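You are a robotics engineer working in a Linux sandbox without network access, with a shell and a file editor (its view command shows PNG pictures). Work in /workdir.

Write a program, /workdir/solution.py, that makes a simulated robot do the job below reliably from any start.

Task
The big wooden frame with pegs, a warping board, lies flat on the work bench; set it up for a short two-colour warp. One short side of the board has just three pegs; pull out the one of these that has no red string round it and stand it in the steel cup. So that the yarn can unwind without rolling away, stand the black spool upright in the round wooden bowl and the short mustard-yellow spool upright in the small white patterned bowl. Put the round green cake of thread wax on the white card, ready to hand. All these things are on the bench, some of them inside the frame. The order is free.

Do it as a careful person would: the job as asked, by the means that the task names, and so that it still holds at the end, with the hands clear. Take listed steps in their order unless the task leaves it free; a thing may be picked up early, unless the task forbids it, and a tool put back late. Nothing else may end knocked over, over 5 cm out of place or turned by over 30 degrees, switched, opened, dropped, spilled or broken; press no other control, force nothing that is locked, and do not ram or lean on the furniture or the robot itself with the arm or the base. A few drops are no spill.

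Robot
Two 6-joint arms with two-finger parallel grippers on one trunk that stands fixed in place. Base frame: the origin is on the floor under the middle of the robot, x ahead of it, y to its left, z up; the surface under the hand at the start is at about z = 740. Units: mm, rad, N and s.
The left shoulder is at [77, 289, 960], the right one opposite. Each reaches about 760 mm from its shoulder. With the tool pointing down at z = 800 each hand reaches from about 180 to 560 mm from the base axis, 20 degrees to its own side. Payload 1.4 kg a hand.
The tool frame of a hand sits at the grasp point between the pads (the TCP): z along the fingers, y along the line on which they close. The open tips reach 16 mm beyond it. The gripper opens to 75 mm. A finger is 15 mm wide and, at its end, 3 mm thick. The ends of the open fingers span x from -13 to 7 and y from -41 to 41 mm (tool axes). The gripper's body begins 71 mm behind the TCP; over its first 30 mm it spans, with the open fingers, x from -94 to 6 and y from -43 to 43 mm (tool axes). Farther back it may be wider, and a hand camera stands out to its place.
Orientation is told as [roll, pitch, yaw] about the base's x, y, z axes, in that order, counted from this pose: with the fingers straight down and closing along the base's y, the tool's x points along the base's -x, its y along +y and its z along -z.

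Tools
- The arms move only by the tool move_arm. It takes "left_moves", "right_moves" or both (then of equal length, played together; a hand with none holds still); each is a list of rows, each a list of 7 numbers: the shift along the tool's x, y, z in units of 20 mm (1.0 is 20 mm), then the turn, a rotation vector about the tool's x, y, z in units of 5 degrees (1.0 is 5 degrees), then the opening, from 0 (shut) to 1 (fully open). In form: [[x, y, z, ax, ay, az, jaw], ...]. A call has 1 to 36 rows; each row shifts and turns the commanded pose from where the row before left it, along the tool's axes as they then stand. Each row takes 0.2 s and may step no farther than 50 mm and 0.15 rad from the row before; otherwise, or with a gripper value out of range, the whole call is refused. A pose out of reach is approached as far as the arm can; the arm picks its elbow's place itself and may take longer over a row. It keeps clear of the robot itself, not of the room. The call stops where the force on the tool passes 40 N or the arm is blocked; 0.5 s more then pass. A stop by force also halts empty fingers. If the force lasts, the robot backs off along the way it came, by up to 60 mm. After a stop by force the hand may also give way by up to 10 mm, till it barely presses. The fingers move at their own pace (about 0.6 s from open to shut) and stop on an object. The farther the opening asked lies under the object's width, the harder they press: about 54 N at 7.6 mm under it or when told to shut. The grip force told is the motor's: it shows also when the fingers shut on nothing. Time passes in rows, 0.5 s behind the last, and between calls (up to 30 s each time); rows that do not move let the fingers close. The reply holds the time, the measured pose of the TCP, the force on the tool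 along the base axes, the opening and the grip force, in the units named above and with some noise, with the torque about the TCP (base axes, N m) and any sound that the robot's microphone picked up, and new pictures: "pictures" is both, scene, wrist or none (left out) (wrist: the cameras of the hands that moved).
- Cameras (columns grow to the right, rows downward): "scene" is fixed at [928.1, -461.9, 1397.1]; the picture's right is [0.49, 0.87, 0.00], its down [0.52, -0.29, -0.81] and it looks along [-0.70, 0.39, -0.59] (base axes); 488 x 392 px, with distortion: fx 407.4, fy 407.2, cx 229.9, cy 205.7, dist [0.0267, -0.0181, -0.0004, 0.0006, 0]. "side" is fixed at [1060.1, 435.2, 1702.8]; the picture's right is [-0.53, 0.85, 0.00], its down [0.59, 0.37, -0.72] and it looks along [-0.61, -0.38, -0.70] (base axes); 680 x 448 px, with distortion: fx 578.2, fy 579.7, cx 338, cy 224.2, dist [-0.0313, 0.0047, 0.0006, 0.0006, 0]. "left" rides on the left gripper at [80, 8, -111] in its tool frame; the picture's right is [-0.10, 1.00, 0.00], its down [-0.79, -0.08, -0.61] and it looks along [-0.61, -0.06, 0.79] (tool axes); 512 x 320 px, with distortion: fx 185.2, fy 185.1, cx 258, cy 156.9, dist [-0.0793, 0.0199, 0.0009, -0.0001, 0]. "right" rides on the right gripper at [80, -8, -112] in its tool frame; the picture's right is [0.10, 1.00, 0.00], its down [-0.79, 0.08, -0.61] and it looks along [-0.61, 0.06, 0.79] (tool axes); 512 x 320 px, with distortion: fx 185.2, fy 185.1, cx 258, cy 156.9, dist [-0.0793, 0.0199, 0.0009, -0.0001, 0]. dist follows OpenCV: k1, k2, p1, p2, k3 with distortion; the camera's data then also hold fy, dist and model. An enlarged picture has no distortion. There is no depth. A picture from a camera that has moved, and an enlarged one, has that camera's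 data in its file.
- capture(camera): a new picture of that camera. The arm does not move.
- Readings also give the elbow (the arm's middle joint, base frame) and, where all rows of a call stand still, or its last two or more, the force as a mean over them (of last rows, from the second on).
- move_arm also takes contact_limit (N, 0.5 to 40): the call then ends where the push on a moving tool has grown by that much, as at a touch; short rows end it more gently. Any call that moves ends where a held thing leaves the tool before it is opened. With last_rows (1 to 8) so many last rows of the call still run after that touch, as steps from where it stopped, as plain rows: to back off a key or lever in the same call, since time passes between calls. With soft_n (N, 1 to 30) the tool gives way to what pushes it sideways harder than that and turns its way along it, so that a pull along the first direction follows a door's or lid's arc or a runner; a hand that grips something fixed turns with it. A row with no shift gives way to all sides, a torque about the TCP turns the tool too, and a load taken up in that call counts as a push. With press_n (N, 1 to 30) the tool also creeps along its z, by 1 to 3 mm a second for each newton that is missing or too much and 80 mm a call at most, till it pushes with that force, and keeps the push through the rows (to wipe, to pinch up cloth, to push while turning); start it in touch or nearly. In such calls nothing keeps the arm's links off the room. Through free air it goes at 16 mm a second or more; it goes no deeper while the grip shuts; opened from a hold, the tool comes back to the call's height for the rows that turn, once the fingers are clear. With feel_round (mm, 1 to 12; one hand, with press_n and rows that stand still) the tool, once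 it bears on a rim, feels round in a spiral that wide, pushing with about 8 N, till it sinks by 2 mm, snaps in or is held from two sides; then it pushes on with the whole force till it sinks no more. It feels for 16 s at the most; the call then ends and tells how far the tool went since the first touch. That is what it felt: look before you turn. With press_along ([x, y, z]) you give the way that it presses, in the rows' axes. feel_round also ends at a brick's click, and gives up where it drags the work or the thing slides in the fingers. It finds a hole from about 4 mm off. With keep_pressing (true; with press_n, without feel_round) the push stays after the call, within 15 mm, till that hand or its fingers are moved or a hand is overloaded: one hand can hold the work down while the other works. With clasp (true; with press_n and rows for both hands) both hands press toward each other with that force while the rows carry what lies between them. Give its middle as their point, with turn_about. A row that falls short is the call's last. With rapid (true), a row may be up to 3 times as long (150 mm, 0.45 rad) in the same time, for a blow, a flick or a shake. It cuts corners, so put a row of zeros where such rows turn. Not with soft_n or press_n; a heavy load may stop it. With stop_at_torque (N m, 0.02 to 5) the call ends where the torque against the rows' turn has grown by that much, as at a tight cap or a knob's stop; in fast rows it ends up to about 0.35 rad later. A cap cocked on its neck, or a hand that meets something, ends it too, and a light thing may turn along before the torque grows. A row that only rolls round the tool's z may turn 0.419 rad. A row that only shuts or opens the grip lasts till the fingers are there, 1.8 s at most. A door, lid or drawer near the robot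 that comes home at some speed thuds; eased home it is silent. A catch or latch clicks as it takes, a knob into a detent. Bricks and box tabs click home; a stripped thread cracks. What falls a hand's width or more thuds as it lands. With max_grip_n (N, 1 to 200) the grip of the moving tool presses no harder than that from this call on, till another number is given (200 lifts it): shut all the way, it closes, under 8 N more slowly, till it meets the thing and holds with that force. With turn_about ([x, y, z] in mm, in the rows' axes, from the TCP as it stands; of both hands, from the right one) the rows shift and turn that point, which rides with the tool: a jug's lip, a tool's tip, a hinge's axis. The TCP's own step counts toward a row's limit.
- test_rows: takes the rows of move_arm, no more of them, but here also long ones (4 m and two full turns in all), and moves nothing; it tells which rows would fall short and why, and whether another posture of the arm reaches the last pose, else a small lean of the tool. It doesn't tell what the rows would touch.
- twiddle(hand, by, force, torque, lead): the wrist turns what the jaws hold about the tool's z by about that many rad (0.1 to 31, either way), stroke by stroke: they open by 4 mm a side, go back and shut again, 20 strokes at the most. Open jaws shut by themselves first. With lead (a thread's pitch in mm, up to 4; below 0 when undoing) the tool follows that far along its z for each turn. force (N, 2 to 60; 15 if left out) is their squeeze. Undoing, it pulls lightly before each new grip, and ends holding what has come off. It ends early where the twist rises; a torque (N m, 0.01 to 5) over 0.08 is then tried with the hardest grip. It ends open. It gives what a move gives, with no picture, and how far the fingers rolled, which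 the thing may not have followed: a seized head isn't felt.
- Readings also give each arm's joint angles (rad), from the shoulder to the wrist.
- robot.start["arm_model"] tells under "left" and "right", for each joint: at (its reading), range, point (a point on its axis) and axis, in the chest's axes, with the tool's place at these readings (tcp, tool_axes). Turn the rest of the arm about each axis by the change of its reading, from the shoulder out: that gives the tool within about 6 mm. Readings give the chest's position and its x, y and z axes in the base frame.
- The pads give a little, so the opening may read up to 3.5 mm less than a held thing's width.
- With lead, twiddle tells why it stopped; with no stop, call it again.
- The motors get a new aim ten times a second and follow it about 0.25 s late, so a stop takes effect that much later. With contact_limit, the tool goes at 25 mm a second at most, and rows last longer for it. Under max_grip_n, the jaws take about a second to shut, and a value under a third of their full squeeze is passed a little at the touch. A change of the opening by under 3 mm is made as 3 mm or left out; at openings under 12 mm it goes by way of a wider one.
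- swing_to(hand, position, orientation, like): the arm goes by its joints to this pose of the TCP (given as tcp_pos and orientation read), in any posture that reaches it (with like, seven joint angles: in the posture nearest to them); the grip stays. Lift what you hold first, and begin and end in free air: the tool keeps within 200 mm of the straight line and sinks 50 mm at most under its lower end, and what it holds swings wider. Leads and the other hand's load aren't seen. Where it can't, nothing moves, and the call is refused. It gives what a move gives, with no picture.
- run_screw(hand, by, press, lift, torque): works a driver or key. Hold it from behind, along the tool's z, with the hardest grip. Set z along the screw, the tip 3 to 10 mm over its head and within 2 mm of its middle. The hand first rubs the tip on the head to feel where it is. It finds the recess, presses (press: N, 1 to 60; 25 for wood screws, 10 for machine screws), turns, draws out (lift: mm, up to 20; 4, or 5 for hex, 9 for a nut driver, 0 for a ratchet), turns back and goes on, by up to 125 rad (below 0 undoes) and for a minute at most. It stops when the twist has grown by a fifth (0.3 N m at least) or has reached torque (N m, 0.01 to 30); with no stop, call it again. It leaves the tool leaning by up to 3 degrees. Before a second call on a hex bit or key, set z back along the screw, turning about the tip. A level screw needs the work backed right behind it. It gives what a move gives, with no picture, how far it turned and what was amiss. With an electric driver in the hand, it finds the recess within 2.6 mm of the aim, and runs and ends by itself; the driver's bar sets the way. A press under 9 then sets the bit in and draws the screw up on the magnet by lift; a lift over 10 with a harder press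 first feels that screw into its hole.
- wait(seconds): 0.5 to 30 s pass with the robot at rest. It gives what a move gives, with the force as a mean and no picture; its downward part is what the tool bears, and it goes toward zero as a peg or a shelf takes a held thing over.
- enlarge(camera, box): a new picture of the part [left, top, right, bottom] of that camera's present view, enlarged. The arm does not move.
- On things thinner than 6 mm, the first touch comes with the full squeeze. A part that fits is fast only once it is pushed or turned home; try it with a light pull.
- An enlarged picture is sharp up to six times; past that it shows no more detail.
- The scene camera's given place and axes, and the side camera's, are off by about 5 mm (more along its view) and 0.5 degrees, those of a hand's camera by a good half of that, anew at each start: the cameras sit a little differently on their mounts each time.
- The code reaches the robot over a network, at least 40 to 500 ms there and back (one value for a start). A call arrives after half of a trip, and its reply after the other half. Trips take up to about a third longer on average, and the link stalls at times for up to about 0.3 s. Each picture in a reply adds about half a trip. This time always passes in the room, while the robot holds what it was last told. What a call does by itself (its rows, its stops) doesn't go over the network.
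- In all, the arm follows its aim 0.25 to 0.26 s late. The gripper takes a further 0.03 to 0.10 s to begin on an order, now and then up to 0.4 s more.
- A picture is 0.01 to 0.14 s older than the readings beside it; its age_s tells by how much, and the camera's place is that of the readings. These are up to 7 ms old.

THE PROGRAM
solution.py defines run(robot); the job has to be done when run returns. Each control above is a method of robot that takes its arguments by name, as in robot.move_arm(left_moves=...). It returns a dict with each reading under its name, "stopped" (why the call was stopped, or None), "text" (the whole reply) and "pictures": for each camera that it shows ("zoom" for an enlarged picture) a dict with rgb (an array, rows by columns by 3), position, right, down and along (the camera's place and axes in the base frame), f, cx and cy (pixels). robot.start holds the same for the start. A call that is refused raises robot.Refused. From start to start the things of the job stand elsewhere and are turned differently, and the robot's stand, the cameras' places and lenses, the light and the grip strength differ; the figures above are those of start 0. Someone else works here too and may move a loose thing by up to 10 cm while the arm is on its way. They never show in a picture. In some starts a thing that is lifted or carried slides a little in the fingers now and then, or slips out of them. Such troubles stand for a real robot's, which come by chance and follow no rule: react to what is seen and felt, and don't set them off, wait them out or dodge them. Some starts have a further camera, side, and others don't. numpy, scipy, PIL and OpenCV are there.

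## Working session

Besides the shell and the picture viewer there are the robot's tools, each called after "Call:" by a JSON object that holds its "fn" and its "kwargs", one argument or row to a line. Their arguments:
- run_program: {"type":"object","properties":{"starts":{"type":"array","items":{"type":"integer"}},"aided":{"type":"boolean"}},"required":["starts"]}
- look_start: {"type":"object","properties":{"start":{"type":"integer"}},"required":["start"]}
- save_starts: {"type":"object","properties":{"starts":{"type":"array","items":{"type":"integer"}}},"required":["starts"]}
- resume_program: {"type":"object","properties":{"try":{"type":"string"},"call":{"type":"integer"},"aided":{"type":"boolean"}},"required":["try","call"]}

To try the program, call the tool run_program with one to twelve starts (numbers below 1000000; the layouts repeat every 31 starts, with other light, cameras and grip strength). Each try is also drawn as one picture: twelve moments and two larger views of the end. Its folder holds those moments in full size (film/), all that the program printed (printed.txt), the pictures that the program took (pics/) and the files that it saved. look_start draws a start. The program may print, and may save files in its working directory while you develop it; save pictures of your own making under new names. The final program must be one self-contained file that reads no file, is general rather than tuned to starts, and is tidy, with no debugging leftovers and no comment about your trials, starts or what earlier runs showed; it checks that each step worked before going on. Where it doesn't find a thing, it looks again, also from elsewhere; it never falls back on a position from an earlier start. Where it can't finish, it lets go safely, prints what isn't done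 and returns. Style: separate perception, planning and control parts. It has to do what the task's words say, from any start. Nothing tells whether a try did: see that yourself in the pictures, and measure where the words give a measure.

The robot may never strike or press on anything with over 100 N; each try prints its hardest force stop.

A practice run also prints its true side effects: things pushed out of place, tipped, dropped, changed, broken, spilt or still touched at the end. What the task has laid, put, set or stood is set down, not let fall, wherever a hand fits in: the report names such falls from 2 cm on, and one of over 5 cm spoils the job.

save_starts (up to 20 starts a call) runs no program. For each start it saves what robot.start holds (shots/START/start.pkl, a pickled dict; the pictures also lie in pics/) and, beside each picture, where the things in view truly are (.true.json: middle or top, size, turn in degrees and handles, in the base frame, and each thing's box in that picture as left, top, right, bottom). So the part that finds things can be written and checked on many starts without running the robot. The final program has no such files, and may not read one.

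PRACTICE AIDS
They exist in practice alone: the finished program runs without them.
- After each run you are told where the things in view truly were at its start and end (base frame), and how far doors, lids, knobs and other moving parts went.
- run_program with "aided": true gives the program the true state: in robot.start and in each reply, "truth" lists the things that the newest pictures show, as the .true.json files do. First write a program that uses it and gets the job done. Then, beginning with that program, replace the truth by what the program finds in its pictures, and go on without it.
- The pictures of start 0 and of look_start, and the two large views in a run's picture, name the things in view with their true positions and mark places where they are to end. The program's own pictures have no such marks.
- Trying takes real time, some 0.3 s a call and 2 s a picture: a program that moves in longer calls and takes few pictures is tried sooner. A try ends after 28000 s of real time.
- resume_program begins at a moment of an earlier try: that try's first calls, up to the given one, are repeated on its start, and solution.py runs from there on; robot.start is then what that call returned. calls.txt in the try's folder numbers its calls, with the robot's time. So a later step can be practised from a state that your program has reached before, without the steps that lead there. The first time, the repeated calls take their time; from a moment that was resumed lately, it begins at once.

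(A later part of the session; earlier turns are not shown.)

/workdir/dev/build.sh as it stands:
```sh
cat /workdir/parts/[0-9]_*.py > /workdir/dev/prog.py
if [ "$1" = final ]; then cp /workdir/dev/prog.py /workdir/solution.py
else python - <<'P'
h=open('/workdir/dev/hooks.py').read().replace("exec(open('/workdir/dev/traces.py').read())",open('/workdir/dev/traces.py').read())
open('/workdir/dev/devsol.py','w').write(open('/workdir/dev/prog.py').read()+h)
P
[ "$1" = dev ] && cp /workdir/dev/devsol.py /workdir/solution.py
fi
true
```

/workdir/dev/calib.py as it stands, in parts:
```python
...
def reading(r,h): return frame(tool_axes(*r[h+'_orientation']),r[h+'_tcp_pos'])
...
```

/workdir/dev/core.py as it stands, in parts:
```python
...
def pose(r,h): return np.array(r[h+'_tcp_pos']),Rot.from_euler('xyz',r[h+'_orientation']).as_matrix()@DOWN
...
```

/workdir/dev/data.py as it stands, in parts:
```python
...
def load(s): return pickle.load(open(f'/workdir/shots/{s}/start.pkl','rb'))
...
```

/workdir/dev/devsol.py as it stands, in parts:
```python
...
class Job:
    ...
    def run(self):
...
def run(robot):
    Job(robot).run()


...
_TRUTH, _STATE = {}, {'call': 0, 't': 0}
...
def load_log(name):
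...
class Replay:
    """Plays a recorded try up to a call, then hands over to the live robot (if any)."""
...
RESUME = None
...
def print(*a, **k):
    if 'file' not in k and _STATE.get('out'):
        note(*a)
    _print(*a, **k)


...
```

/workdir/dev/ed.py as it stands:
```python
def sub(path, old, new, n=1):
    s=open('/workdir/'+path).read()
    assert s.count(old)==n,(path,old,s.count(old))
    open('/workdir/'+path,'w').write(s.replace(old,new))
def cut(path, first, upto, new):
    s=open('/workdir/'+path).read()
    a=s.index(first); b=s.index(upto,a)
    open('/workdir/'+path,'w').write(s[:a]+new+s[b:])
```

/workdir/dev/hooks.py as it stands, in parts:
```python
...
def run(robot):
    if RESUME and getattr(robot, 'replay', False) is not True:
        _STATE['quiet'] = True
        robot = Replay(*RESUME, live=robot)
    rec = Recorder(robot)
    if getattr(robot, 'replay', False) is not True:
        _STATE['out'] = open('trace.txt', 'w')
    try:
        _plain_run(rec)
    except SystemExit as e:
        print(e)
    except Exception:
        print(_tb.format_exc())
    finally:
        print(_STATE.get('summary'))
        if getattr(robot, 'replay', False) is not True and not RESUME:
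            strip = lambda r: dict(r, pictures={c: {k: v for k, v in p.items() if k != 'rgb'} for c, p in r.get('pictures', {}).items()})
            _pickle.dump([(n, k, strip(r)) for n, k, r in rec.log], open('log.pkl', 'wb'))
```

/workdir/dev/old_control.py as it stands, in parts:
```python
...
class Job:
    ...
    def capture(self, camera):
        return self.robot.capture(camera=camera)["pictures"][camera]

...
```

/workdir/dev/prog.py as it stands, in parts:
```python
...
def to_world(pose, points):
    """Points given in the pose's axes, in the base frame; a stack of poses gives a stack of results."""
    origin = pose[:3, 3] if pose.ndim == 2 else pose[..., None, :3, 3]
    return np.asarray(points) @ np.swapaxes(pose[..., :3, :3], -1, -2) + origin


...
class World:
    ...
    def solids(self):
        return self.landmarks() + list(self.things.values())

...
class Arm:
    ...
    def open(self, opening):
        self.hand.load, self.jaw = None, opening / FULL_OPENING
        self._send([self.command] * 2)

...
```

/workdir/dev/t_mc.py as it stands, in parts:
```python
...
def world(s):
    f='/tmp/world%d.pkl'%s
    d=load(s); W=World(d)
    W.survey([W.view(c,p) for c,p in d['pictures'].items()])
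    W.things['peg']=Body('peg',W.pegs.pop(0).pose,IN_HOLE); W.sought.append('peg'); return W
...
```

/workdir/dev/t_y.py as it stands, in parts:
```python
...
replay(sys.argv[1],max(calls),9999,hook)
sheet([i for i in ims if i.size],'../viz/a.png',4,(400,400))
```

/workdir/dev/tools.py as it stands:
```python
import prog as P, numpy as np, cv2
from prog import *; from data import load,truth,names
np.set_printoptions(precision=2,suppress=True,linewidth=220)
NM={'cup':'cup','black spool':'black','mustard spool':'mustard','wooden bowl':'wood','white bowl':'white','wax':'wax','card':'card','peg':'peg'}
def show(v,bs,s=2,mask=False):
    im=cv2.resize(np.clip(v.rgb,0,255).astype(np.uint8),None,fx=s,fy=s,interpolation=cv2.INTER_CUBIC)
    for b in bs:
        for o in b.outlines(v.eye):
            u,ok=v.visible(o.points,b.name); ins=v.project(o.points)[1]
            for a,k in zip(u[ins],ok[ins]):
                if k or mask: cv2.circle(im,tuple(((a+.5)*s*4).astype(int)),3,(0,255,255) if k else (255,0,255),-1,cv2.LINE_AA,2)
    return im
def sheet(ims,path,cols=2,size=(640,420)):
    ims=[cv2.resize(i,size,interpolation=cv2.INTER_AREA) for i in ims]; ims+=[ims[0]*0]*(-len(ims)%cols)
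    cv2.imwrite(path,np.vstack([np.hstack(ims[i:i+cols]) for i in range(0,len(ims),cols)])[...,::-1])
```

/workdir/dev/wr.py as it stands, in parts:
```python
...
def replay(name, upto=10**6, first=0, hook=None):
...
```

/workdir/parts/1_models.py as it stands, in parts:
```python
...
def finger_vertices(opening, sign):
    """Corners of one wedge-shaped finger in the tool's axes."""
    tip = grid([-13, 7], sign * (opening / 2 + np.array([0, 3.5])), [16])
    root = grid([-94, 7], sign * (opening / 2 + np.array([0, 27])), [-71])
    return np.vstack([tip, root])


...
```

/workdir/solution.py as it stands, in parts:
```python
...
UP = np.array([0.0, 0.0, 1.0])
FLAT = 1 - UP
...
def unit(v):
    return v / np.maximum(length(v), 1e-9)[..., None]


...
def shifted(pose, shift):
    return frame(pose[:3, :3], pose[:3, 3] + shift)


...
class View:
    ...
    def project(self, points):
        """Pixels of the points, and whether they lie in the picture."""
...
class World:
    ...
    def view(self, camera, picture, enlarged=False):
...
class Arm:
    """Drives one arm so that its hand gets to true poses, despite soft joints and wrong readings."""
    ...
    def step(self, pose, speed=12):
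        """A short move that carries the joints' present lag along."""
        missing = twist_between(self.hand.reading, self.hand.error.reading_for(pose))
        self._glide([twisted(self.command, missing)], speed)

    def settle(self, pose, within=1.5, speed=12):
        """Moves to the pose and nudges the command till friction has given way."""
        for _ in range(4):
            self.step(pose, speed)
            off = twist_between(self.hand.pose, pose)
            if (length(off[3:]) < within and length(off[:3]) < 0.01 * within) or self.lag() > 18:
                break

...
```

```bash
cd /workdir/dev; cat > rp.py <<'E'
import sys; sys.path.insert(0,'/workdir/dev')
import devsol as D
D._STATE['quiet']=True
r=D.Replay(sys.argv[1],int(sys.argv[2])); D.run(r); print(r.at)
E
cat > res.sh <<'E'
sh /workdir/dev/build.sh dev; sed -i "s/^RESUME = None/RESUME = ('$1', $2)/" /workdir/solution.py
E
export OMP_NUM_THREADS=1; python rp.py 015_start20 92; sh res.sh 015_start20 92; sed -n 90,94p ../runs/015_start20/calls.txt | cut -c1-100
```

```text
[6 0s] redness [[0.05, 0.09], [1.2, 1.04], [1.2, 1.03]]
[6 0s] ==== transfer ('wax',)
[8 19s] travel right [ 250. -410.  985.] h0 t0 off [ 0.9 -1.   2.2]
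[9 22s] travel left [430.  -38.5 885. ] h-22 t19 off [ 2.1 -1.   6.5]
[10 22s] look left  cpu 0.2  sight car,cup,peg,wax,whi,woo | 
[11 26s] settle [445.3 -44.5 800.6] h-22 t20 off [-3.1 -1.5  1.1] [-0.2 -0.1 -0.2] lag [-1.3 -2.4  7.7]
[12 26s] look left  cpu 0.2  sight wax | 
[14 28s] look left  cpu 0.2  sight wax | 
[18 32s] lowered   off [-0.3  0.8 -0.3] [-0.   0.2  0.1] lag [ 1.6 -1.3  8.7]
[19 32s] look left  cpu 0.2  sight wax | 
[20 36s] closed 37.4
[22 41s] travel left [512.1  58.1 870. ] h-44 t25 off [-2.2 -1.1 -7.5]
[23 41s] look left  cpu 0.2  sight car,cup,peg,woo | 
[25 41s] load support 1.00 hold [ 2.3  1.8 16. ] tilt 4.2 open 37.4 wax [ 1.9 -0.1  1.2] tilt 4/4
[27 47s] settle [549.3  18.5 791.1] h-44 t20 off [-0.4 -1.  -0.1] [-0.1  0.1 -0. ] lag [1.2 0.1 6.2]
[28 47s] look left  cpu 0.2  sight  | 
[30 47s] look left,scene,side  cpu 0.5  sight car,cup,mus,peg,whi | 
[32 47s] load support 1.00 hold [ 2.6  2.4 16.1] tilt 1.3 open 37.4 wax [ 1.2 -0.3  1. ] tilt 1/0
[34 50s] look left  cpu 0.2  sight car | 
[38 55s] lowered touch [552.8  17.  742.2] off [ 1.  -0.8 31.8] [-0.2 -0.5 -0.1] lag [2.9 0.  2.7]
[41 59s] look left  cpu 0.2  sight car,peg,wax | 
[41 59s] ==== transfer ('black spool',)
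[43 65s] travel left [379.9 217.4 899.1] h-14 t19 off [-1.1 -1.3 -2.1]
[44 65s] look left  cpu 0.2  sight bla,cup,peg,woo | 
[47 70s] settle [395.7 213.8 856.8] h-14 t20 off [-1.2  0.3 -3.7] [0.3 0.5 0.1] lag [-3.8 -0.1 -5.2]
[48 70s] look left  cpu 0.2  sight bla,cup | 
[50 72s] look left  cpu 0.2  sight bla,cup | 
[55 78s] lowered   off [-0.7 -0.3 -0.7] [-0.1  0.1 -0.1] lag [ 0.4 -0.8  1.9]
[56 78s] look left  cpu 0.2  sight bla,cup | woode [ 3.9 -2.5 -0. ] tilt 0/0
[57 80s] closed 46.6
[59 85s] travel left [491.7 150.8 898.2] h-15 t20 off [-3.8  1.7  1.1]
[60 85s] look left  cpu 0.2  sight car,cup,wax,woo | 
[62 85s] load support 0.86 hold [23.1  0.8 74.8] tilt 1.7 open 46.6 black [ 3.1 -1.7 -1.3] tilt 1/3
[63 88s] settle [536.9 138.4 901. ] h-15 t21 off [ 0.9 -0.9  0.1] [-0.1  0.   0. ] lag [-2.9  0.9  1.2]
[64 88s] look left  cpu 0.2  sight car,wax,woo | black [ 3.5 -2.9 -0.2] tilt 0/3 woode [ 4.4 -2.  -0. ] tilt 0/0
[66 88s] load support 0.87 hold [23.5  0.6 75. ] tilt 0.4 open 46.6 black [ 3.1 -2.7 -0.6] tilt 0/3
[68 92s] look left  cpu 0.2  sight car,wax | black [ 4.1 -2.5 -0.9] tilt 0/3
[70 92s] look left,scene,side  cpu 0.5  sight car,cup,mus,peg,wax,whi,woo | 
[77 101s] lowered touch [542.5 138.7 746. ] off [ 0.2  0.5 29. ] [0.  0.  0.1] lag [-1.8  1.8 11.2]
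[80 105s] look left  cpu 0.2  sight bla,car,wax | 
[80 105s] ==== transfer ('mustard spool',)
[82 111s] travel left [250. 400. 985.] h0 t0 off [ 2.5 -0.8 -1.6]
[83 113s] travel right [ 256.  -314.5  885. ] h-7 t5 off [ 1.2 -0.1  0.9]
[84 113s] look right  cpu 0.2  sight car,wax | musta [-111.3  -31.9   14. ] tilt 0/95
[86 113s] look right,scene,side  cpu 1.4  sight bla,car,cup,mus,peg,wax,whi,woo | white [-3.9  2.5  0.5] tilt 0/0 musta [-6.9  3.8  0.9] tilt 89/90
Setback: the mustard spool is not where it was.
[92 118s] look left,right,scene,side  cpu 0.8  sight bla,car,cup,mus,peg,wax,whi,woo | white [-4.1  2.6  0.5] tilt 0/0 musta [-6.5  0.9  0.9] tilt 89/90
[92 118s] ==== transfer ('mustard spool',)
replay over
None
92
90 118.5 s capture
91 118.7 s capture
92 119.0 s capture
93 121.0 s move_arm
94 121.9 s move_arm
```

Call:
{"fn": "resume_program", "kwargs": {
  "try": "015_start20",
  "call": 92,
  "aided": true
}}

```text
start 20: the program ran to its end; ended at 361 s after 148 calls; force stops 1, the hardest at 40 N; side effects: yarn spool tipped; picture: runs/016_start20/film.png
truly, at the start (base frame, mm): idle peg middle [430.0, -194.0, 863.0], turned -90.0 degrees; steel cup top [410.0, 50.0, 744.0], turned -90.0 degrees; yarn spool middle [420.0, 210.0, 797.0], turned -90.0 degrees; wooden bowl top [550.0, 140.0, 747.0], turned -90.0 degrees; yarn spool middle [279.0, -317.0, 779.0], turned 161.0 degrees; patterned bowl top [403.0, -410.0, 744.0], turned -107.0 degrees; wax cake middle [470.0, -50.0, 748.0], turned -90.0 degrees; warp card middle [560.0, 20.0, 740.0], turned -86.0 degrees; steel cup middle [410.0, 50.0, 798.0], turned -90.0 degrees; wooden bowl middle [550.0, 140.0, 770.0], turned -90.0 degrees; patterned bowl middle [403.0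, -410.0, 768.0], turned -107.0 degrees; warping board middle [565.0, 245.0, 776.0], turned -90.0 degrees; spare peg middle [615.0, 243.0, 753.0], turned -90.0 degrees; spare peg middle [615.0, 273.0, 753.0], turned -90.0 degrees; peg tray middle [615.0, 275.0, 754.0], turned -90.0 degrees; old warp slip middle [565.0, -125.0, 740.0], its own corners [[533.0, -59.0, 740.0], [522.0, -185.0, 740.0], [597.0, -192.0, 740.0], [608.0, -65.0, 740.0]], 100% lying open
truly, at the end (base frame, mm): idle peg middle [412.0, 51.0, 832.0], turned -59.0 degrees; steel cup top [410.0, 50.0, 744.0], turned -90.0 degrees; yarn spool middle [552.0, 139.0, 803.0], turned -90.0 degrees; wooden bowl top [550.0, 140.0, 747.0], turned -90.0 degrees; yarn spool middle [399.0, -409.0, 785.0], turned -170.0 degrees; patterned bowl top [403.0, -410.0, 744.0], turned -107.0 degrees; wax cake middle [561.0, 17.0, 749.0], turned -112.0 degrees; warp card middle [558.0, 19.0, 740.0], turned -86.0 degrees; patterned bowl middle [403.0, -410.0, 768.0], turned -107.0 degrees; idle peg middle [362.0, 693.0, 840.0], turned -90.0 degrees; start ring middle [528.0, 387.0, 743.0], turned -90.0 degrees; idle peg middle [431.0, 693.0, 841.0], turned -90.0 degrees; shuttle drawer middle [436.0, 407.0, 626.0], slid to 0.0 (shut 0.0, open 300.0); warping board middle [564.0, 245.0, 776.0], turned -90.0 degrees; tool drawer middle [436.0, -268.0, 626.0], slid to 0.0 (shut 0.0, open 300.0); steel cup middle [410.0, 50.0, 798.0], turned -90.0 degrees
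truly, parts that move: tool drawer slides from 0 (shut) to 300 (open) mm: 0 at the start, 0 to 0 on the way, 0 at the end; shuttle drawer slides from 0 (shut) to 300 (open) mm: 0 at the start, 0 to 0 on the way, 0 at the end; zero key slides from 0 (shut) to 4 (open) mm: -0 at the start, -0 to -0 on the way, -0 at the end; count key slides from 0 (shut) to 4 (open) mm: -0 at the start, -0 to -0 on the way, -0 at the end
Setback: the mustard spool is not where it was.
Setback: stopped in row 1 (right hand): the force on the tool passed its limit at 40 N (the readings are from after the stop); the commanded pose is now the measured one.
Setback: the white bowl calls for a new grasp.
undone [] cpu 70 calls 240 wax [ 3. -2.] t0 bla [ 2. -1.] t0 mus [-4.  1.] t180 peg [2. 1.] t0
```

```bash
cd /workdir; grep -v "^\[[0-9]* [0-9]*s\] look.*| $" runs/016_start20/trace.txt | cut -c1-175 | head -44
```

```text
[92 118s] look left,right,scene,side  cpu 0.7  sight bla,car,cup,mus,peg,wax,whi,woo | white [-4.1  2.6  0.5] tilt 0/0 musta [-6.5  0.9  0.9] tilt 89/90
[92 118s] ==== transfer ('mustard spool',)
[94 153s] travel right [ 316.4 -309.2  885. ] h19 t33 off [-0.5 -0.3 -0.6]
[95 153s] look right  cpu 0.2  sight cup,mus,whi | musta [-6.   0.9  0.9] tilt 89/90
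[96 157s] settle [ 341.6 -311.3  800.2] h19 t33 off [1.9 0.6 2.6] [-0.4 -0.9  0.2] lag [1.5 0.2 2. ]
[97 157s] look right  cpu 0.2  sight mus,whi | musta [-6.4  0.4  0.9] tilt 89/90
[99 159s] look right  cpu 0.2  sight mus,whi | musta [-6.2  0.2  0.9] tilt 89/90
[104 165s] lowered touch  off [-0.2  0.3  4.5] [ 0.2 -0.   0.3] lag [-3.2  1.3  6.1]
[105 165s] look right  cpu 0.2  sight mus,whi | musta [-6.2  0.   0.9] tilt 89/90
[106 167s] STOPPED stopped in row 1 (right hand): the force on the tool passed its limit at 40 N (the readings are from after the stop); the commanded pose is now the measured
[106 167s] Setback: stopped in row 1 (right hand): the force on the tool passed its limit at 40 N (the readings are from after the stop); the commanded pose is now the measure
[113 173s] look left,right,scene,side  cpu 0.8  sight bla,car,cup,mus,peg,wax,whi,woo | white [-3.9  2.3  0.5] tilt 0/0 musta [-6.  -0.1  0.9] tilt 89/90
[113 173s] ==== transfer ('mustard spool',)
[115 187s] travel right [ 317.  -309.6  885. ] h19 t33 off [ 3.2 -1.1  0.5]
[116 187s] look right  cpu 0.2  sight cup,mus,whi | musta [-6.  -0.   0.9] tilt 89/90
[117 190s] settle [ 341.6 -311.3  800.2] h19 t33 off [-2.   1.9  2.1] [ 0.2  0.1 -0. ] lag [1.1 0.9 2.7]
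[118 190s] look right  cpu 0.2  sight mus,whi | musta [-6.4 -0.3  0.9] tilt 89/90
[120 193s] look right  cpu 0.2  sight mus,whi | musta [-6.  -0.3  0.9] tilt 89/90
[125 199s] lowered touch  off [ 1.9 -0.2  4.7] [ 0.  -0.6  0.1] lag [3.  1.  4.4]
[126 199s] look right  cpu 0.2  sight mus | musta [-6.1 -0.4  0.9] tilt 89/90
[127 201s] closed 47.5
[130 219s] travel right [ 318.5 -346.9  870. ] h-127 t59 off [-1.1  0.7 -3.9]
[131 219s] look right  cpu 0.2  sight  | musta [-1.8  0.8  9.4] tilt 1/179
[133 223s] settle [ 288.  -386.6  827.9] h-127 t59 off [ 0.1 -0.1  0.8] [ 0.1 -0.  -0.2] lag [ 0.9 -1.4  0.6]
[134 223s] look right  cpu 0.1  sight whi | musta [-1.4  1.7  8.4] tilt 0/179
[139 229s] lowered touch [ 291.5 -383.   751.2] off [ 1.1 -0.4 41.1] [ 1.6 -0.4 -0.8] lag [1.6 0.1 7.5]
[141 233s] Setback: the white bowl calls for a new grasp.
[147 236s] look left,right,scene,side  cpu 0.8  sight bla,car,cup,mus,peg,wax,whi,woo | musta [-5.   4.5 -3. ] tilt 0/180
[147 236s] ==== transfer ('mustard spool',)
[149 247s] travel right [ 271.9 -373.3  885. ] h-22 t10 off [ 0.8  0.3 -0.6]
[150 247s] look right  cpu 0.2  sight mus,peg,wax,whi | musta [ 3.6  1.1 -3. ] tilt 0/180
[152 250s] settle [ 287.7 -379.7  833.3] h-22 t9 off [-1.4  0.1 -1.8] [0.1 0.2 0.1] lag [ 0.8 -0.   1.3]
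[153 250s] look right  cpu 0.2  sight mus,whi | musta [ 4.1  1.6 -3. ] tilt 0/180
[155 252s] look right  cpu 0.2  sight mus,whi | musta [ 4.4  2.5 -3. ] tilt 0/180
[159 257s] lowered   off [-0.2 -0.3 -0.2] [-0.2  0.  -0.3] lag [2.  0.2 1.6]
[160 257s] look right  cpu 0.2  sight mus | white [-3.1  3.4  0.5] tilt 0/0 musta [ 3.4  2.  -3. ] tilt 0/180
[161 259s] closed 47.3
[163 264s] travel right [ 338.7 -394.   870.9] h-14 t10 off [-1.7  1.  -1.1]
[164 264s] look right  cpu 0.2  sight wax | white [-3.3  3.1  0.5] tilt 0/0 musta [ 3.3  1.5 -2.9] tilt 0/178 wax [ 4.3  2.3 -0.2] tilt 0/0
[166 264s] look right,scene,side  cpu 0.5  sight bla,car,cup,peg,wax,whi,woo | white [-3.7  2.5  0.5] tilt 0/0 musta [ 3.   1.1 -2.4] tilt 0/178
[168 264s] load support 0.76 hold [ 6.1 -0.5 46.3] tilt 0.8 open 47.3 musta [2.6 0.8 1.8] tilt 0/178
[169 268s] settle [ 386.8 -407.3  866.7] h-14 t10 off [ 0.1 -1.1  1.2] [-0.1  0.1 -0. ] lag [-1.6 -0.2  0. ]
[170 268s] look right  cpu 0.2  sight whi | musta [ 2.8 -0.3  1.9] tilt 0/178
[172 268s] load support 0.84 hold [ 7.4 -0.1 45.2] tilt 0.2 open 47.3 musta [1.4 0.3 2.8] tilt 0/178
```

```bash
cd /workdir; ls runs/016_start20 runs/016_start20/pics | head -30 | tr '\n' ' '; python - <<'E'
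import cv2,glob,numpy as np
f=sorted(glob.glob('/workdir/runs/016_start20/pics/*right.png'))
print([x[-14:] for x in f[:22]])
ims=[cv2.resize(cv2.imread(f[i]),None,fx=1.6,fy=1.6,interpolation=cv2.INTER_CUBIC) for i in (1,3,4,10,17,19)]
cv2.imwrite('/workdir/viz/a.png',np.vstack([np.hstack(ims[:2]),np.hstack(ims[2:4]),np.hstack(ims[4:])]))
E
```

```text
runs/016_start20: calls.txt film film.png pics printed.txt solution.py trace.txt  runs/016_start20/pics: 110_side.json 110_side.png 114_right.json 114_right.png 116_right.json 116_right.png 119_right.json 119_right.png 125_right.json 125_right.png 131_left.json 131_left.png 132_right.json 132_right.png 133_scene.json 133_scene.png 134_side.json 134_side.png 138_right.json 138_right.png ['/114_right.png', '/116_right.png', '/119_right.png', '/125_right.png', '/132_right.png', '/138_right.png', '/140_right.png', '/142_right.png', '/149_right.png', '/155_right.png', '/158_right.png', '/170_right.png', '/175_right.png', '/179_right.png', '/181_right.png', '/186_right.png', '/191_right.png', '/197_right.png', '/201_right.png', '/211_right.png', '/214_right.png', '/217_right.png']
```

View /workdir/viz/a.png

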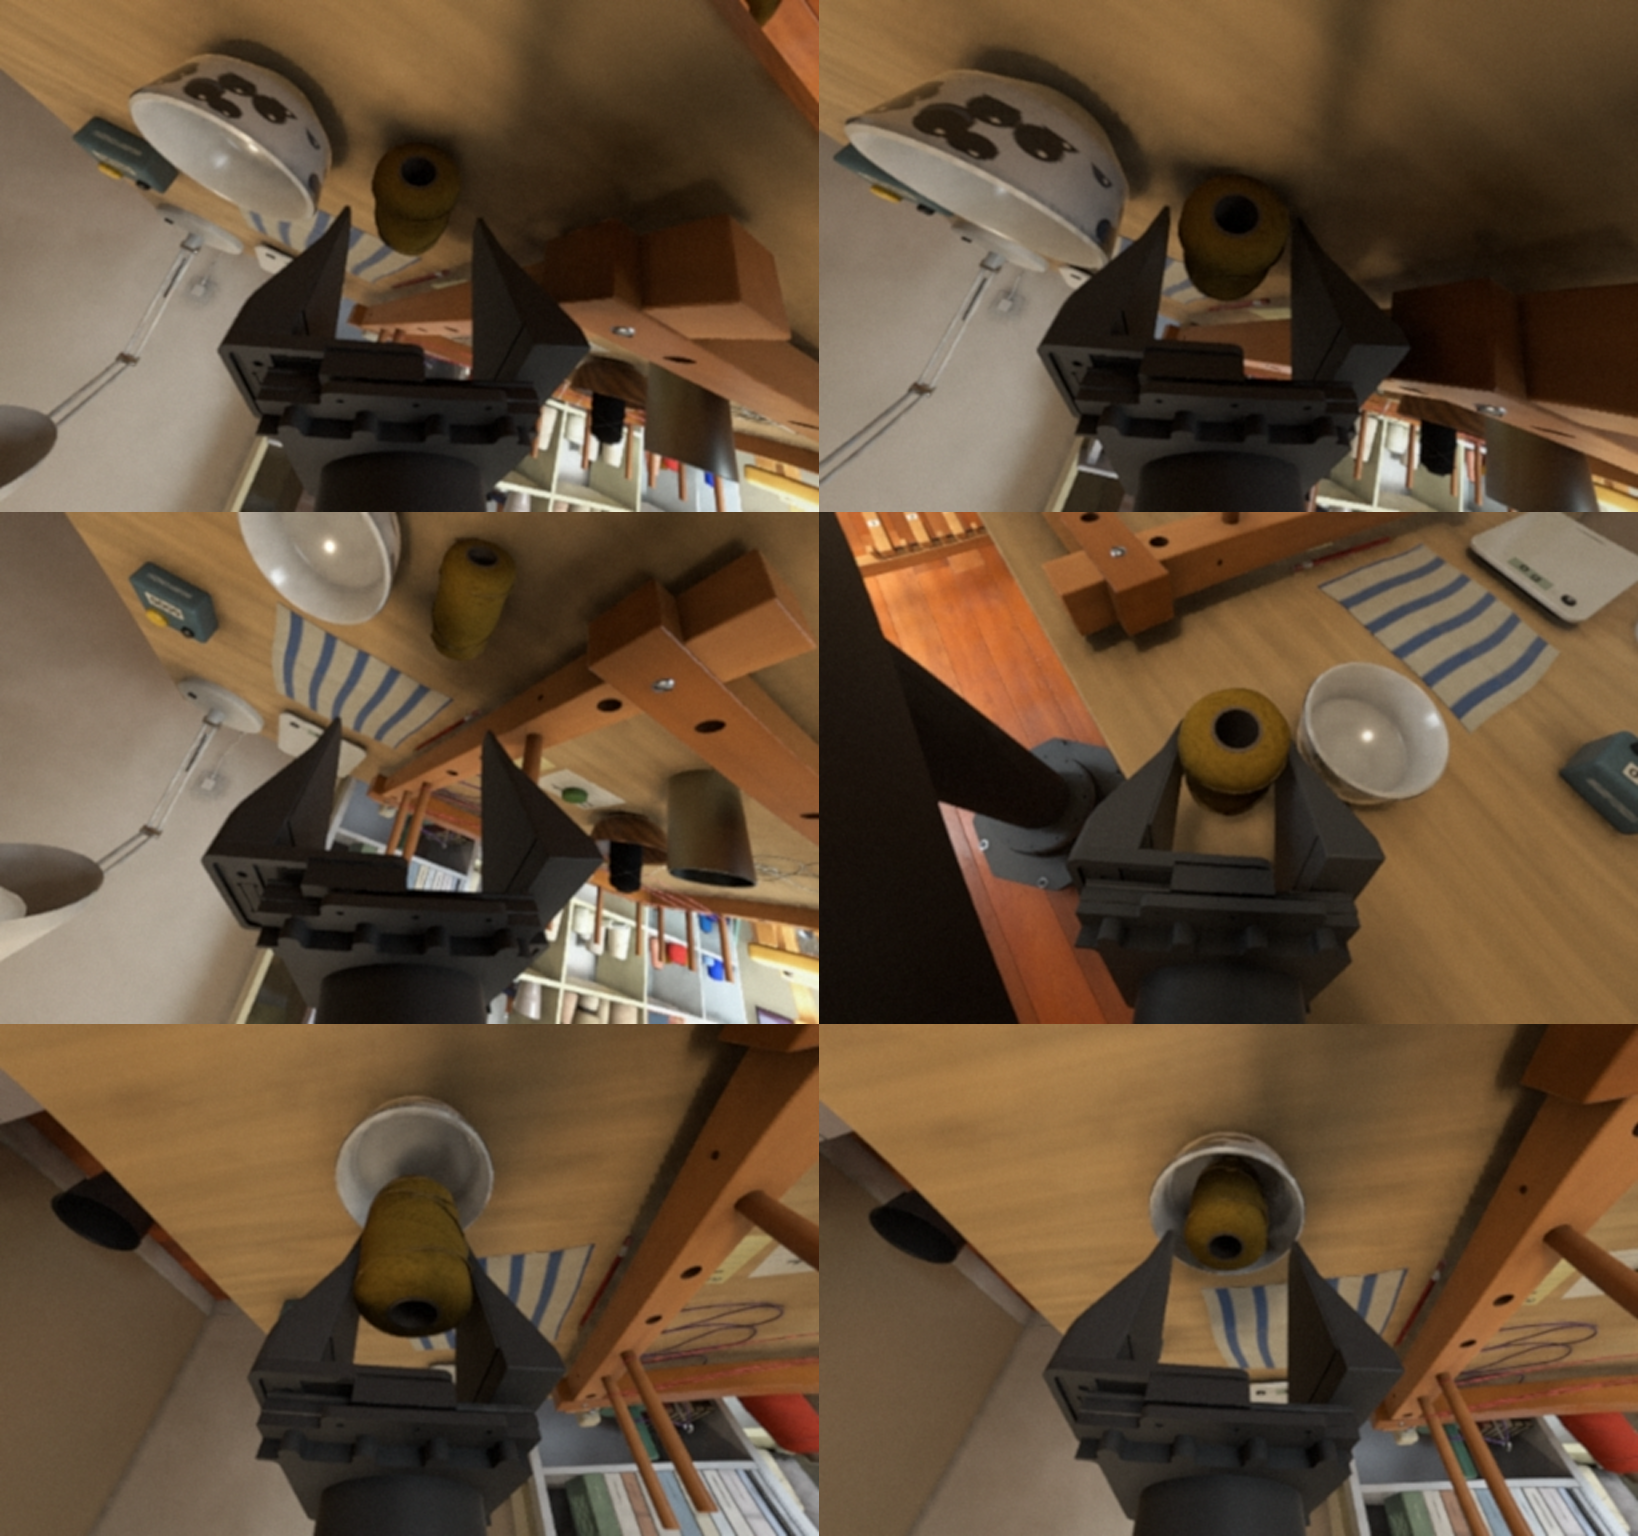

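```bash
cd /workdir/dev; python - <<'E'
from ed import *
sub('dev/hooks.py',"if getattr(robot, 'replay', False) is not True and not RESUME:","if getattr(robot, 'replay', False) is not True:")
E
sh res.sh 015_start20 92; cat >> ../solution.py <<'E'
_old_close = Arm.close
def _close(self, force):
    if _STATE['call'] > 92:
        for c in ('scene', 'side'):
            v = self.world.view(c, self.robot.capture(camera=c)['pictures'][c])
            px = v.project(self.hand.pose[:3, 3] + 30 * UP)[0]
            self.robot.enlarge(camera=c, box=[int(px[0] - 60), int(px[1] - 50), int(px[0] + 60), int(px[1] + 50)])
        try:
            _old_close(self, force)
        finally:
            for n, k, r in self.robot.log[-16:]:
                if n == 'move_arm': print(r['right_tcp_pos'], r['right_force'], r['right_moment'], r['right_width'])
            raise SystemExit('done')
    _old_close(self, force)
Arm.close = _close
E
```

```text
(no output)
```

Call:
{"fn": "resume_program", "kwargs": {
  "try": "015_start20",
  "call": 92,
  "aided": true
}}

```text
start 20: the program ran to its end; ended at 169 s after 18 calls; force stops 0; side effects: yarn spool tipped; yarn spool is still touched; picture: runs/017_start20/film.png
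truly, at the start (base frame, mm): idle peg middle [430.0, -194.0, 863.0], turned -90.0 degrees; steel cup top [410.0, 50.0, 744.0], turned -90.0 degrees; yarn spool middle [420.0, 210.0, 797.0], turned -90.0 degrees; wooden bowl top [550.0, 140.0, 747.0], turned -90.0 degrees; yarn spool middle [279.0, -317.0, 779.0], turned 161.0 degrees; patterned bowl top [403.0, -410.0, 744.0], turned -107.0 degrees; wax cake middle [470.0, -50.0, 748.0], turned -90.0 degrees; warp card middle [560.0, 20.0, 740.0], turned -86.0 degrees; steel cup middle [410.0, 50.0, 798.0], turned -90.0 degrees; wooden bowl middle [550.0, 140.0, 770.0], turned -90.0 degrees; patterned bowl middle [403.0, -410.0, 768.0], turned -107.0 degrees; warping board middle [565.0, 245.0, 776.0], turned -90.0 degrees; spare peg middle [615.0, 243.0, 753.0], turned -90.0 degrees; spare peg middle [615.0, 273.0, 753.0], turned -90.0 degrees; peg tray middle [615.0, 275.0, 754.0], turned -90.0 degrees; old warp slip middle [565.0, -125.0, 740.0], its own corners [[533.0, -59.0, 740.0], [522.0, -185.0, 740.0], [597.0, -192.0, 740.0], [608.0, -65.0, 740.0]], 100% lying open
truly, at the end (base frame, mm): idle peg middle [430.0, -194.0, 863.0], turned -90.0 degrees; steel cup top [410.0, 50.0, 744.0], turned -90.0 degrees; yarn spool middle [552.0, 139.0, 803.0], turned -90.0 degrees; wooden bowl top [550.0, 140.0, 747.0], turned -90.0 degrees; yarn spool middle [395.0, -308.0, 764.0], turned -70.0 degrees; patterned bowl top [403.0, -410.0, 744.0], turned -107.0 degrees; wax cake middle [561.0, 17.0, 749.0], turned -112.0 degrees; warp card middle [558.0, 19.0, 740.0], turned -86.0 degrees; patterned bowl middle [403.0, -410.0, 768.0], turned -107.0 degrees; tool drawer middle [436.0, -268.0, 626.0], slid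 to 0.0 (shut 0.0, open 300.0); pencil middle [600.0, -215.0, 744.0], turned -2.0 degrees; woven sample middle [627.0, -352.0, 741.0], its own corners [[521.0, -244.0, 742.0], [526.0, -461.0, 741.0], [726.0, -457.0, 741.0], [721.0, -240.0, 741.0]], 100% lying open; old warp slip middle [565.0, -125.0, 740.0], its own corners [[533.0, -59.0, 740.0], [522.0, -185.0, 740.0], [597.0, -192.0, 740.0], [608.0, -65.0, 740.0]], 100% lying open; end peg middle [637.0, -195.0, 866.0], turned -90.0 degrees; zero key middle [612.0, -551.0, 775.0], slid to -0.0 (shut 0.0, open 4.0); end counter middle [600.0, -570.0, 757.0], turned -90.0 degrees
truly, parts that move: tool drawer slides from 0 (shut) to 300 (open) mm: 0 at the start, 0 to 0 on the way, 0 at the end; zero key slides from 0 (shut) to 4 (open) mm: -0 at the start, -0 to -0 on the way, -0 at the end
Setback: the mustard spool is not where it was.
[355.5, -312.2, 791.7] [-0.2, -0.3, 4.3] [-0.01, 0.07, 0.0] 65.0
[372.9, -313.8, 765.7] [-4.6, 0.8, 2.8] [-0.09, 0.09, -0.01] 65.0
[379.6, -312.8, 761.6] [-4.5, 0.7, 2.5] [0.03, -0.04, 0.04] 65.0
[379.7, -313.4, 757.1] [-0.8, -0.4, 1.9] [0.01, -0.02, 0.03] 65.0
[379.5, -314.3, 756.4] [-3.0, 0.2, 8.6] [0.21, 0.13, 0.07] 65.0
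[379.5, -313.9, 756.2] [-3.5, -0.6, 14.0] [0.4, 0.11, 0.11] 64.8
[379.5, -314.2, 756.3] [-2.4, 0.3, 6.7] [0.21, 0.13, 0.02] 65.0
[378.1, -314.1, 754.5] [-0.3, 0.5, 1.9] [0.07, 0.08, 0.02] 47.5
done
None
```

```bash
cd /workdir; python - <<'E'
import cv2,glob,numpy as np
r=sorted(glob.glob('/workdir/runs/0*_start20'))[-1]
f=sorted(glob.glob(r+'/pics/*zoom.png'))[-2:]
cv2.imwrite('/workdir/viz/a.png',np.hstack([cv2.resize(cv2.imread(x),(600,500)) for x in f]))
E
```

```text
(no output)
```

View /workdir/viz/a.png

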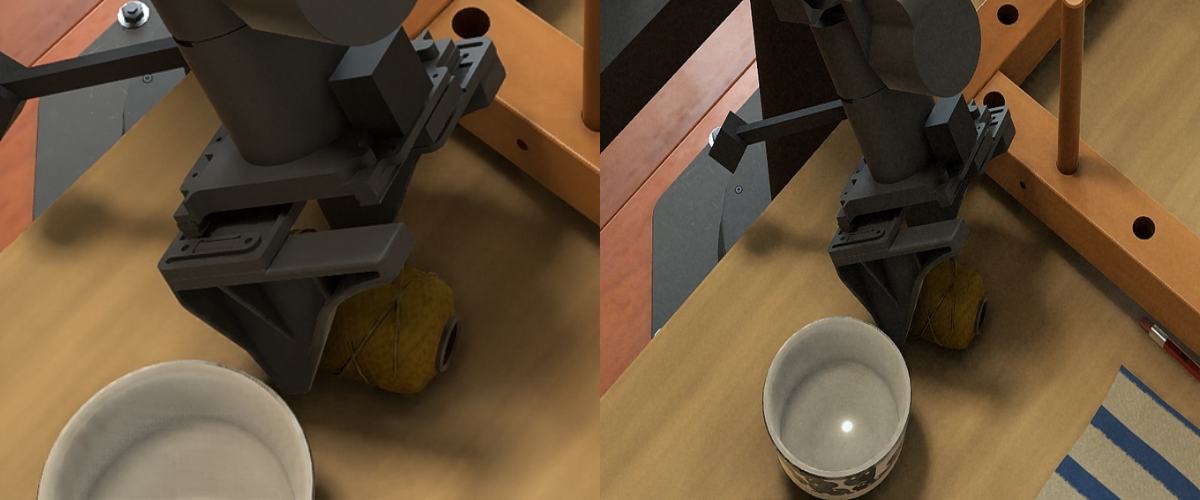

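```bash
cd /workdir/dev; sh build.sh; cat > t_h.py <<'E'
from wr import *
import glob
from PIL import Image
log=load_log('015_start20')[:93]
new=D._pickle.load(open('/workdir/runs/017_start20/log.pkl','rb'))
files={}
for f in sorted(glob.glob('/workdir/runs/017_start20/pics/*.png')): files.setdefault(f.rsplit('_',1)[1][:-4],[]).append(f)
for n,k,r in new[:92:-1]:
    for c,p in r.get('pictures',{}).items(): p['rgb']=np.array(Image.open(files[c].pop()).convert('RGB'))
import wr; wr.load_log=lambda n: log+new[93:]
last=max(i for i,e in enumerate(new) if e[0]=='enlarge')
W,V,Z,L=wr.replay('x',last,9999)
h=W.hands['right']; print(h.pose[:3,3],h.reading[:3,3],W.things['mustard spool'].middle,W.board.pose[:3,3])
ims=[]
for v in Z+[L['right']]:
    im=show(v,W.solids(),2 if v.hand else 1,True); s=2 if v.hand else 1
    for sg in (-1,1):
        for a in v.project(to_world(h.pose,finger_vertices(h.opening,sg)))[0]: cv2.circle(im,tuple((a*s).astype(int)),3,(255,255,0),-1)
    ims.append(im)
sheet(ims,'../viz/a.png',3,(620,500))
E
python t_h.py
```

```text
[ 365.13 -313.27  769.12] [ 379.5 -314.2  756.3] [ 378.03 -309.15  764.4 ] [ 351.62 -196.09  805.3 ]
```

View /workdir/viz/a.png

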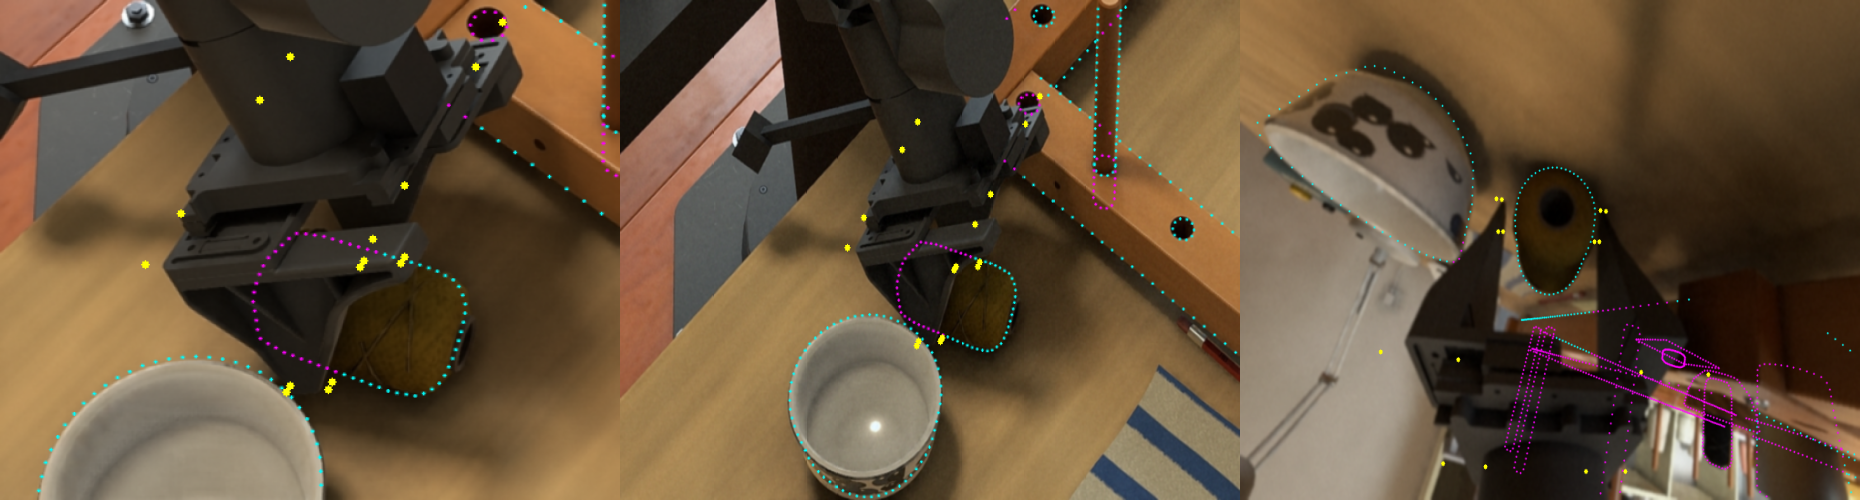

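```bash
cd /workdir/dev; sh res.sh 015_start20 92; cat >> ../solution.py <<'E'
_old_lower = Arm.lower
def _lower(self, pose):
    if _STATE['call'] <= 92:
        return _old_lower(self, pose)
    y = pose[:3, 1]; fw = unit(pose[:3, 2] * FLAT)
    for label, shift, op in (('centre', 0 * y, 65), ('+y', 4 * y, 65), ('-y', -4 * y, 65), ('wide', 0 * y, 75), ('back20', -20 * fw, 65), ('bare', -75 * fw, 65)):
        self.step(shifted(self.hand.pose, 25 * UP)); self.open(op)
        self.settle(shifted(pose, shift + 25 * UP), 2)
        _old_lower(self, shifted(pose, shift - 14 * UP))
        r = self.robot.log[-2][2]
        print(label, 'tips at %.1f' % to_world(self.hand.pose, finger_vertices(65, 1))[:, 2].min(), r['right_force'], r['right_moment'])
    self.step(shifted(self.hand.pose, 25 * UP))
    raise SystemExit('done')
Arm.lower = _lower
E
```

```text
(no output)
```

Call:
{"fn": "resume_program", "kwargs": {
  "try": "015_start20",
  "call": 92
}}

```text
start 20: the program ran to its end; ended at 514 s after 301 calls; force stops 0; side effects: yarn spool tipped; picture: runs/018_start20/film.png
truly, at the start (base frame, mm): idle peg middle [430.0, -194.0, 863.0], turned -90.0 degrees; steel cup top [410.0, 50.0, 744.0], turned -90.0 degrees; yarn spool middle [420.0, 210.0, 797.0], turned -90.0 degrees; wooden bowl top [550.0, 140.0, 747.0], turned -90.0 degrees; yarn spool middle [279.0, -317.0, 779.0], turned 161.0 degrees; patterned bowl top [403.0, -410.0, 744.0], turned -107.0 degrees; wax cake middle [470.0, -50.0, 748.0], turned -90.0 degrees; warp card middle [560.0, 20.0, 740.0], turned -86.0 degrees; steel cup middle [410.0, 50.0, 798.0], turned -90.0 degrees; wooden bowl middle [550.0, 140.0, 770.0], turned -90.0 degrees; patterned bowl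 middle [403.0, -410.0, 768.0], turned -107.0 degrees; warping board middle [565.0, 245.0, 776.0], turned -90.0 degrees; spare peg middle [615.0, 243.0, 753.0], turned -90.0 degrees; spare peg middle [615.0, 273.0, 753.0], turned -90.0 degrees; peg tray middle [615.0, 275.0, 754.0], turned -90.0 degrees; old warp slip middle [565.0, -125.0, 740.0], its own corners [[533.0, -59.0, 740.0], [522.0, -185.0, 740.0], [597.0, -192.0, 740.0], [608.0, -65.0, 740.0]], 100% lying open
truly, at the end (base frame, mm): idle peg middle [430.0, -194.0, 863.0], turned -90.0 degrees; steel cup top [410.0, 50.0, 744.0], turned -90.0 degrees; yarn spool middle [552.0, 139.0, 803.0], turned -90.0 degrees; wooden bowl top [550.0, 140.0, 747.0], turned -90.0 degrees; yarn spool middle [402.0, -314.0, 764.0], turned -79.0 degrees; patterned bowl top [403.0, -410.0, 744.0], turned -107.0 degrees; wax cake middle [561.0, 17.0, 749.0], turned -112.0 degrees; warp card middle [558.0, 19.0, 740.0], turned -86.0 degrees; patterned bowl middle [403.0, -410.0, 768.0], turned -107.0 degrees; tool drawer middle [436.0, -268.0, 626.0], slid to 0.0 (shut 0.0, open 300.0); pencil middle [600.0, -215.0, 744.0], turned -2.0 degrees; old warp slip middle [565.0, -125.0, 740.0], its own corners [[533.0, -59.0, 740.0], [522.0, -185.0, 740.0], [597.0, -192.0, 740.0], [608.0, -65.0, 740.0]], 100% lying open; woven sample middle [627.0, -352.0, 741.0], its own corners [[521.0, -244.0, 742.0], [526.0, -461.0, 741.0], [726.0, -457.0, 741.0], [721.0, -240.0, 741.0]], 100% lying open; idle peg middle [362.0, 693.0, 840.0], turned -90.0 degrees; end peg middle [637.0, -195.0, 866.0], turned -90.0 degrees; steel cup middle [410.0, 50.0, 798.0], turned -90.0 degrees
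truly, parts that move: tool drawer slides from 0 (shut) to 300 (open) mm: 0 at the start, 0 to 0 on the way, 0 at the end; zero key slides from 0 (shut) to 4 (open) mm: -0 at the start, -0 to -0 on the way, -0 at the end
Setback: the mustard spool is not where it was.
centre tips at 743.1 [-9.1, -0.8, 17.1] [0.46, 0.01, 0.18]
+y tips at 743.6 [-6.1, -0.3, 16.7] [0.46, 0.14, 0.18]
-y tips at 743.1 [-9.1, -0.5, 19.6] [0.51, 0.1, 0.18]
wide tips at 744.6 [-8.3, -0.8, 13.7] [0.42, 0.0, 0.16]
back20 tips at 743.1 [-10.4, 0.3, 17.0] [0.45, -0.02, 0.18]
Setback: a pose was out of reach.
centre tips at 743.1 [-5.7, 0.1, 13.6] [0.38, 0.03, 0.12]
+y tips at 743.3 [-4.9, 0.1, 13.2] [0.38, 0.11, 0.12]
-y tips at 743.4 [-5.2, -0.9, 14.8] [0.44, 0.07, 0.11]
wide tips at 744.4 [-10.5, -0.2, 16.6] [0.52, -0.01, 0.18]
back20 tips at 743.3 [-2.8, 0.0, 8.1] [0.23, -0.01, 0.14]
Setback: a pose was out of reach.
centre tips at 742.9 [-5.9, 0.0, 15.3] [0.48, 0.12, 0.12]
+y tips at 743.2 [-8.8, -1.1, 14.7] [0.48, -0.07, 0.16]
-y tips at 743.1 [-7.5, 0.0, 21.9] [0.77, 0.06, 0.26]
wide tips at 744.6 [-5.5, 1.3, 15.3] [0.47, 0.15, 0.14]
back20 tips at 742.9 [-8.5, 0.0, 18.8] [0.47, 0.05, 0.13]
Setback: a pose was out of reach.
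centre tips at 743.4 [-4.7, -0.5, 15.4] [0.5, 0.16, 0.26]
+y tips at 743.4 [-7.6, -1.1, 14.1] [0.35, -0.02, 0.13]
-y tips at 743.2 [-5.9, -0.9, 14.5] [0.45, -0.05, 0.16]
wide tips at 744.7 [-6.3, 0.3, 15.5] [0.58, 0.05, 0.16]
back20 tips at 743.3 [-5.8, -1.0, 14.6] [0.37, -0.01, 0.12]
bare tips at 769.9 [-0.8, -1.1, 1.5] [0.01, 0.05, 0.01]
done
None
```

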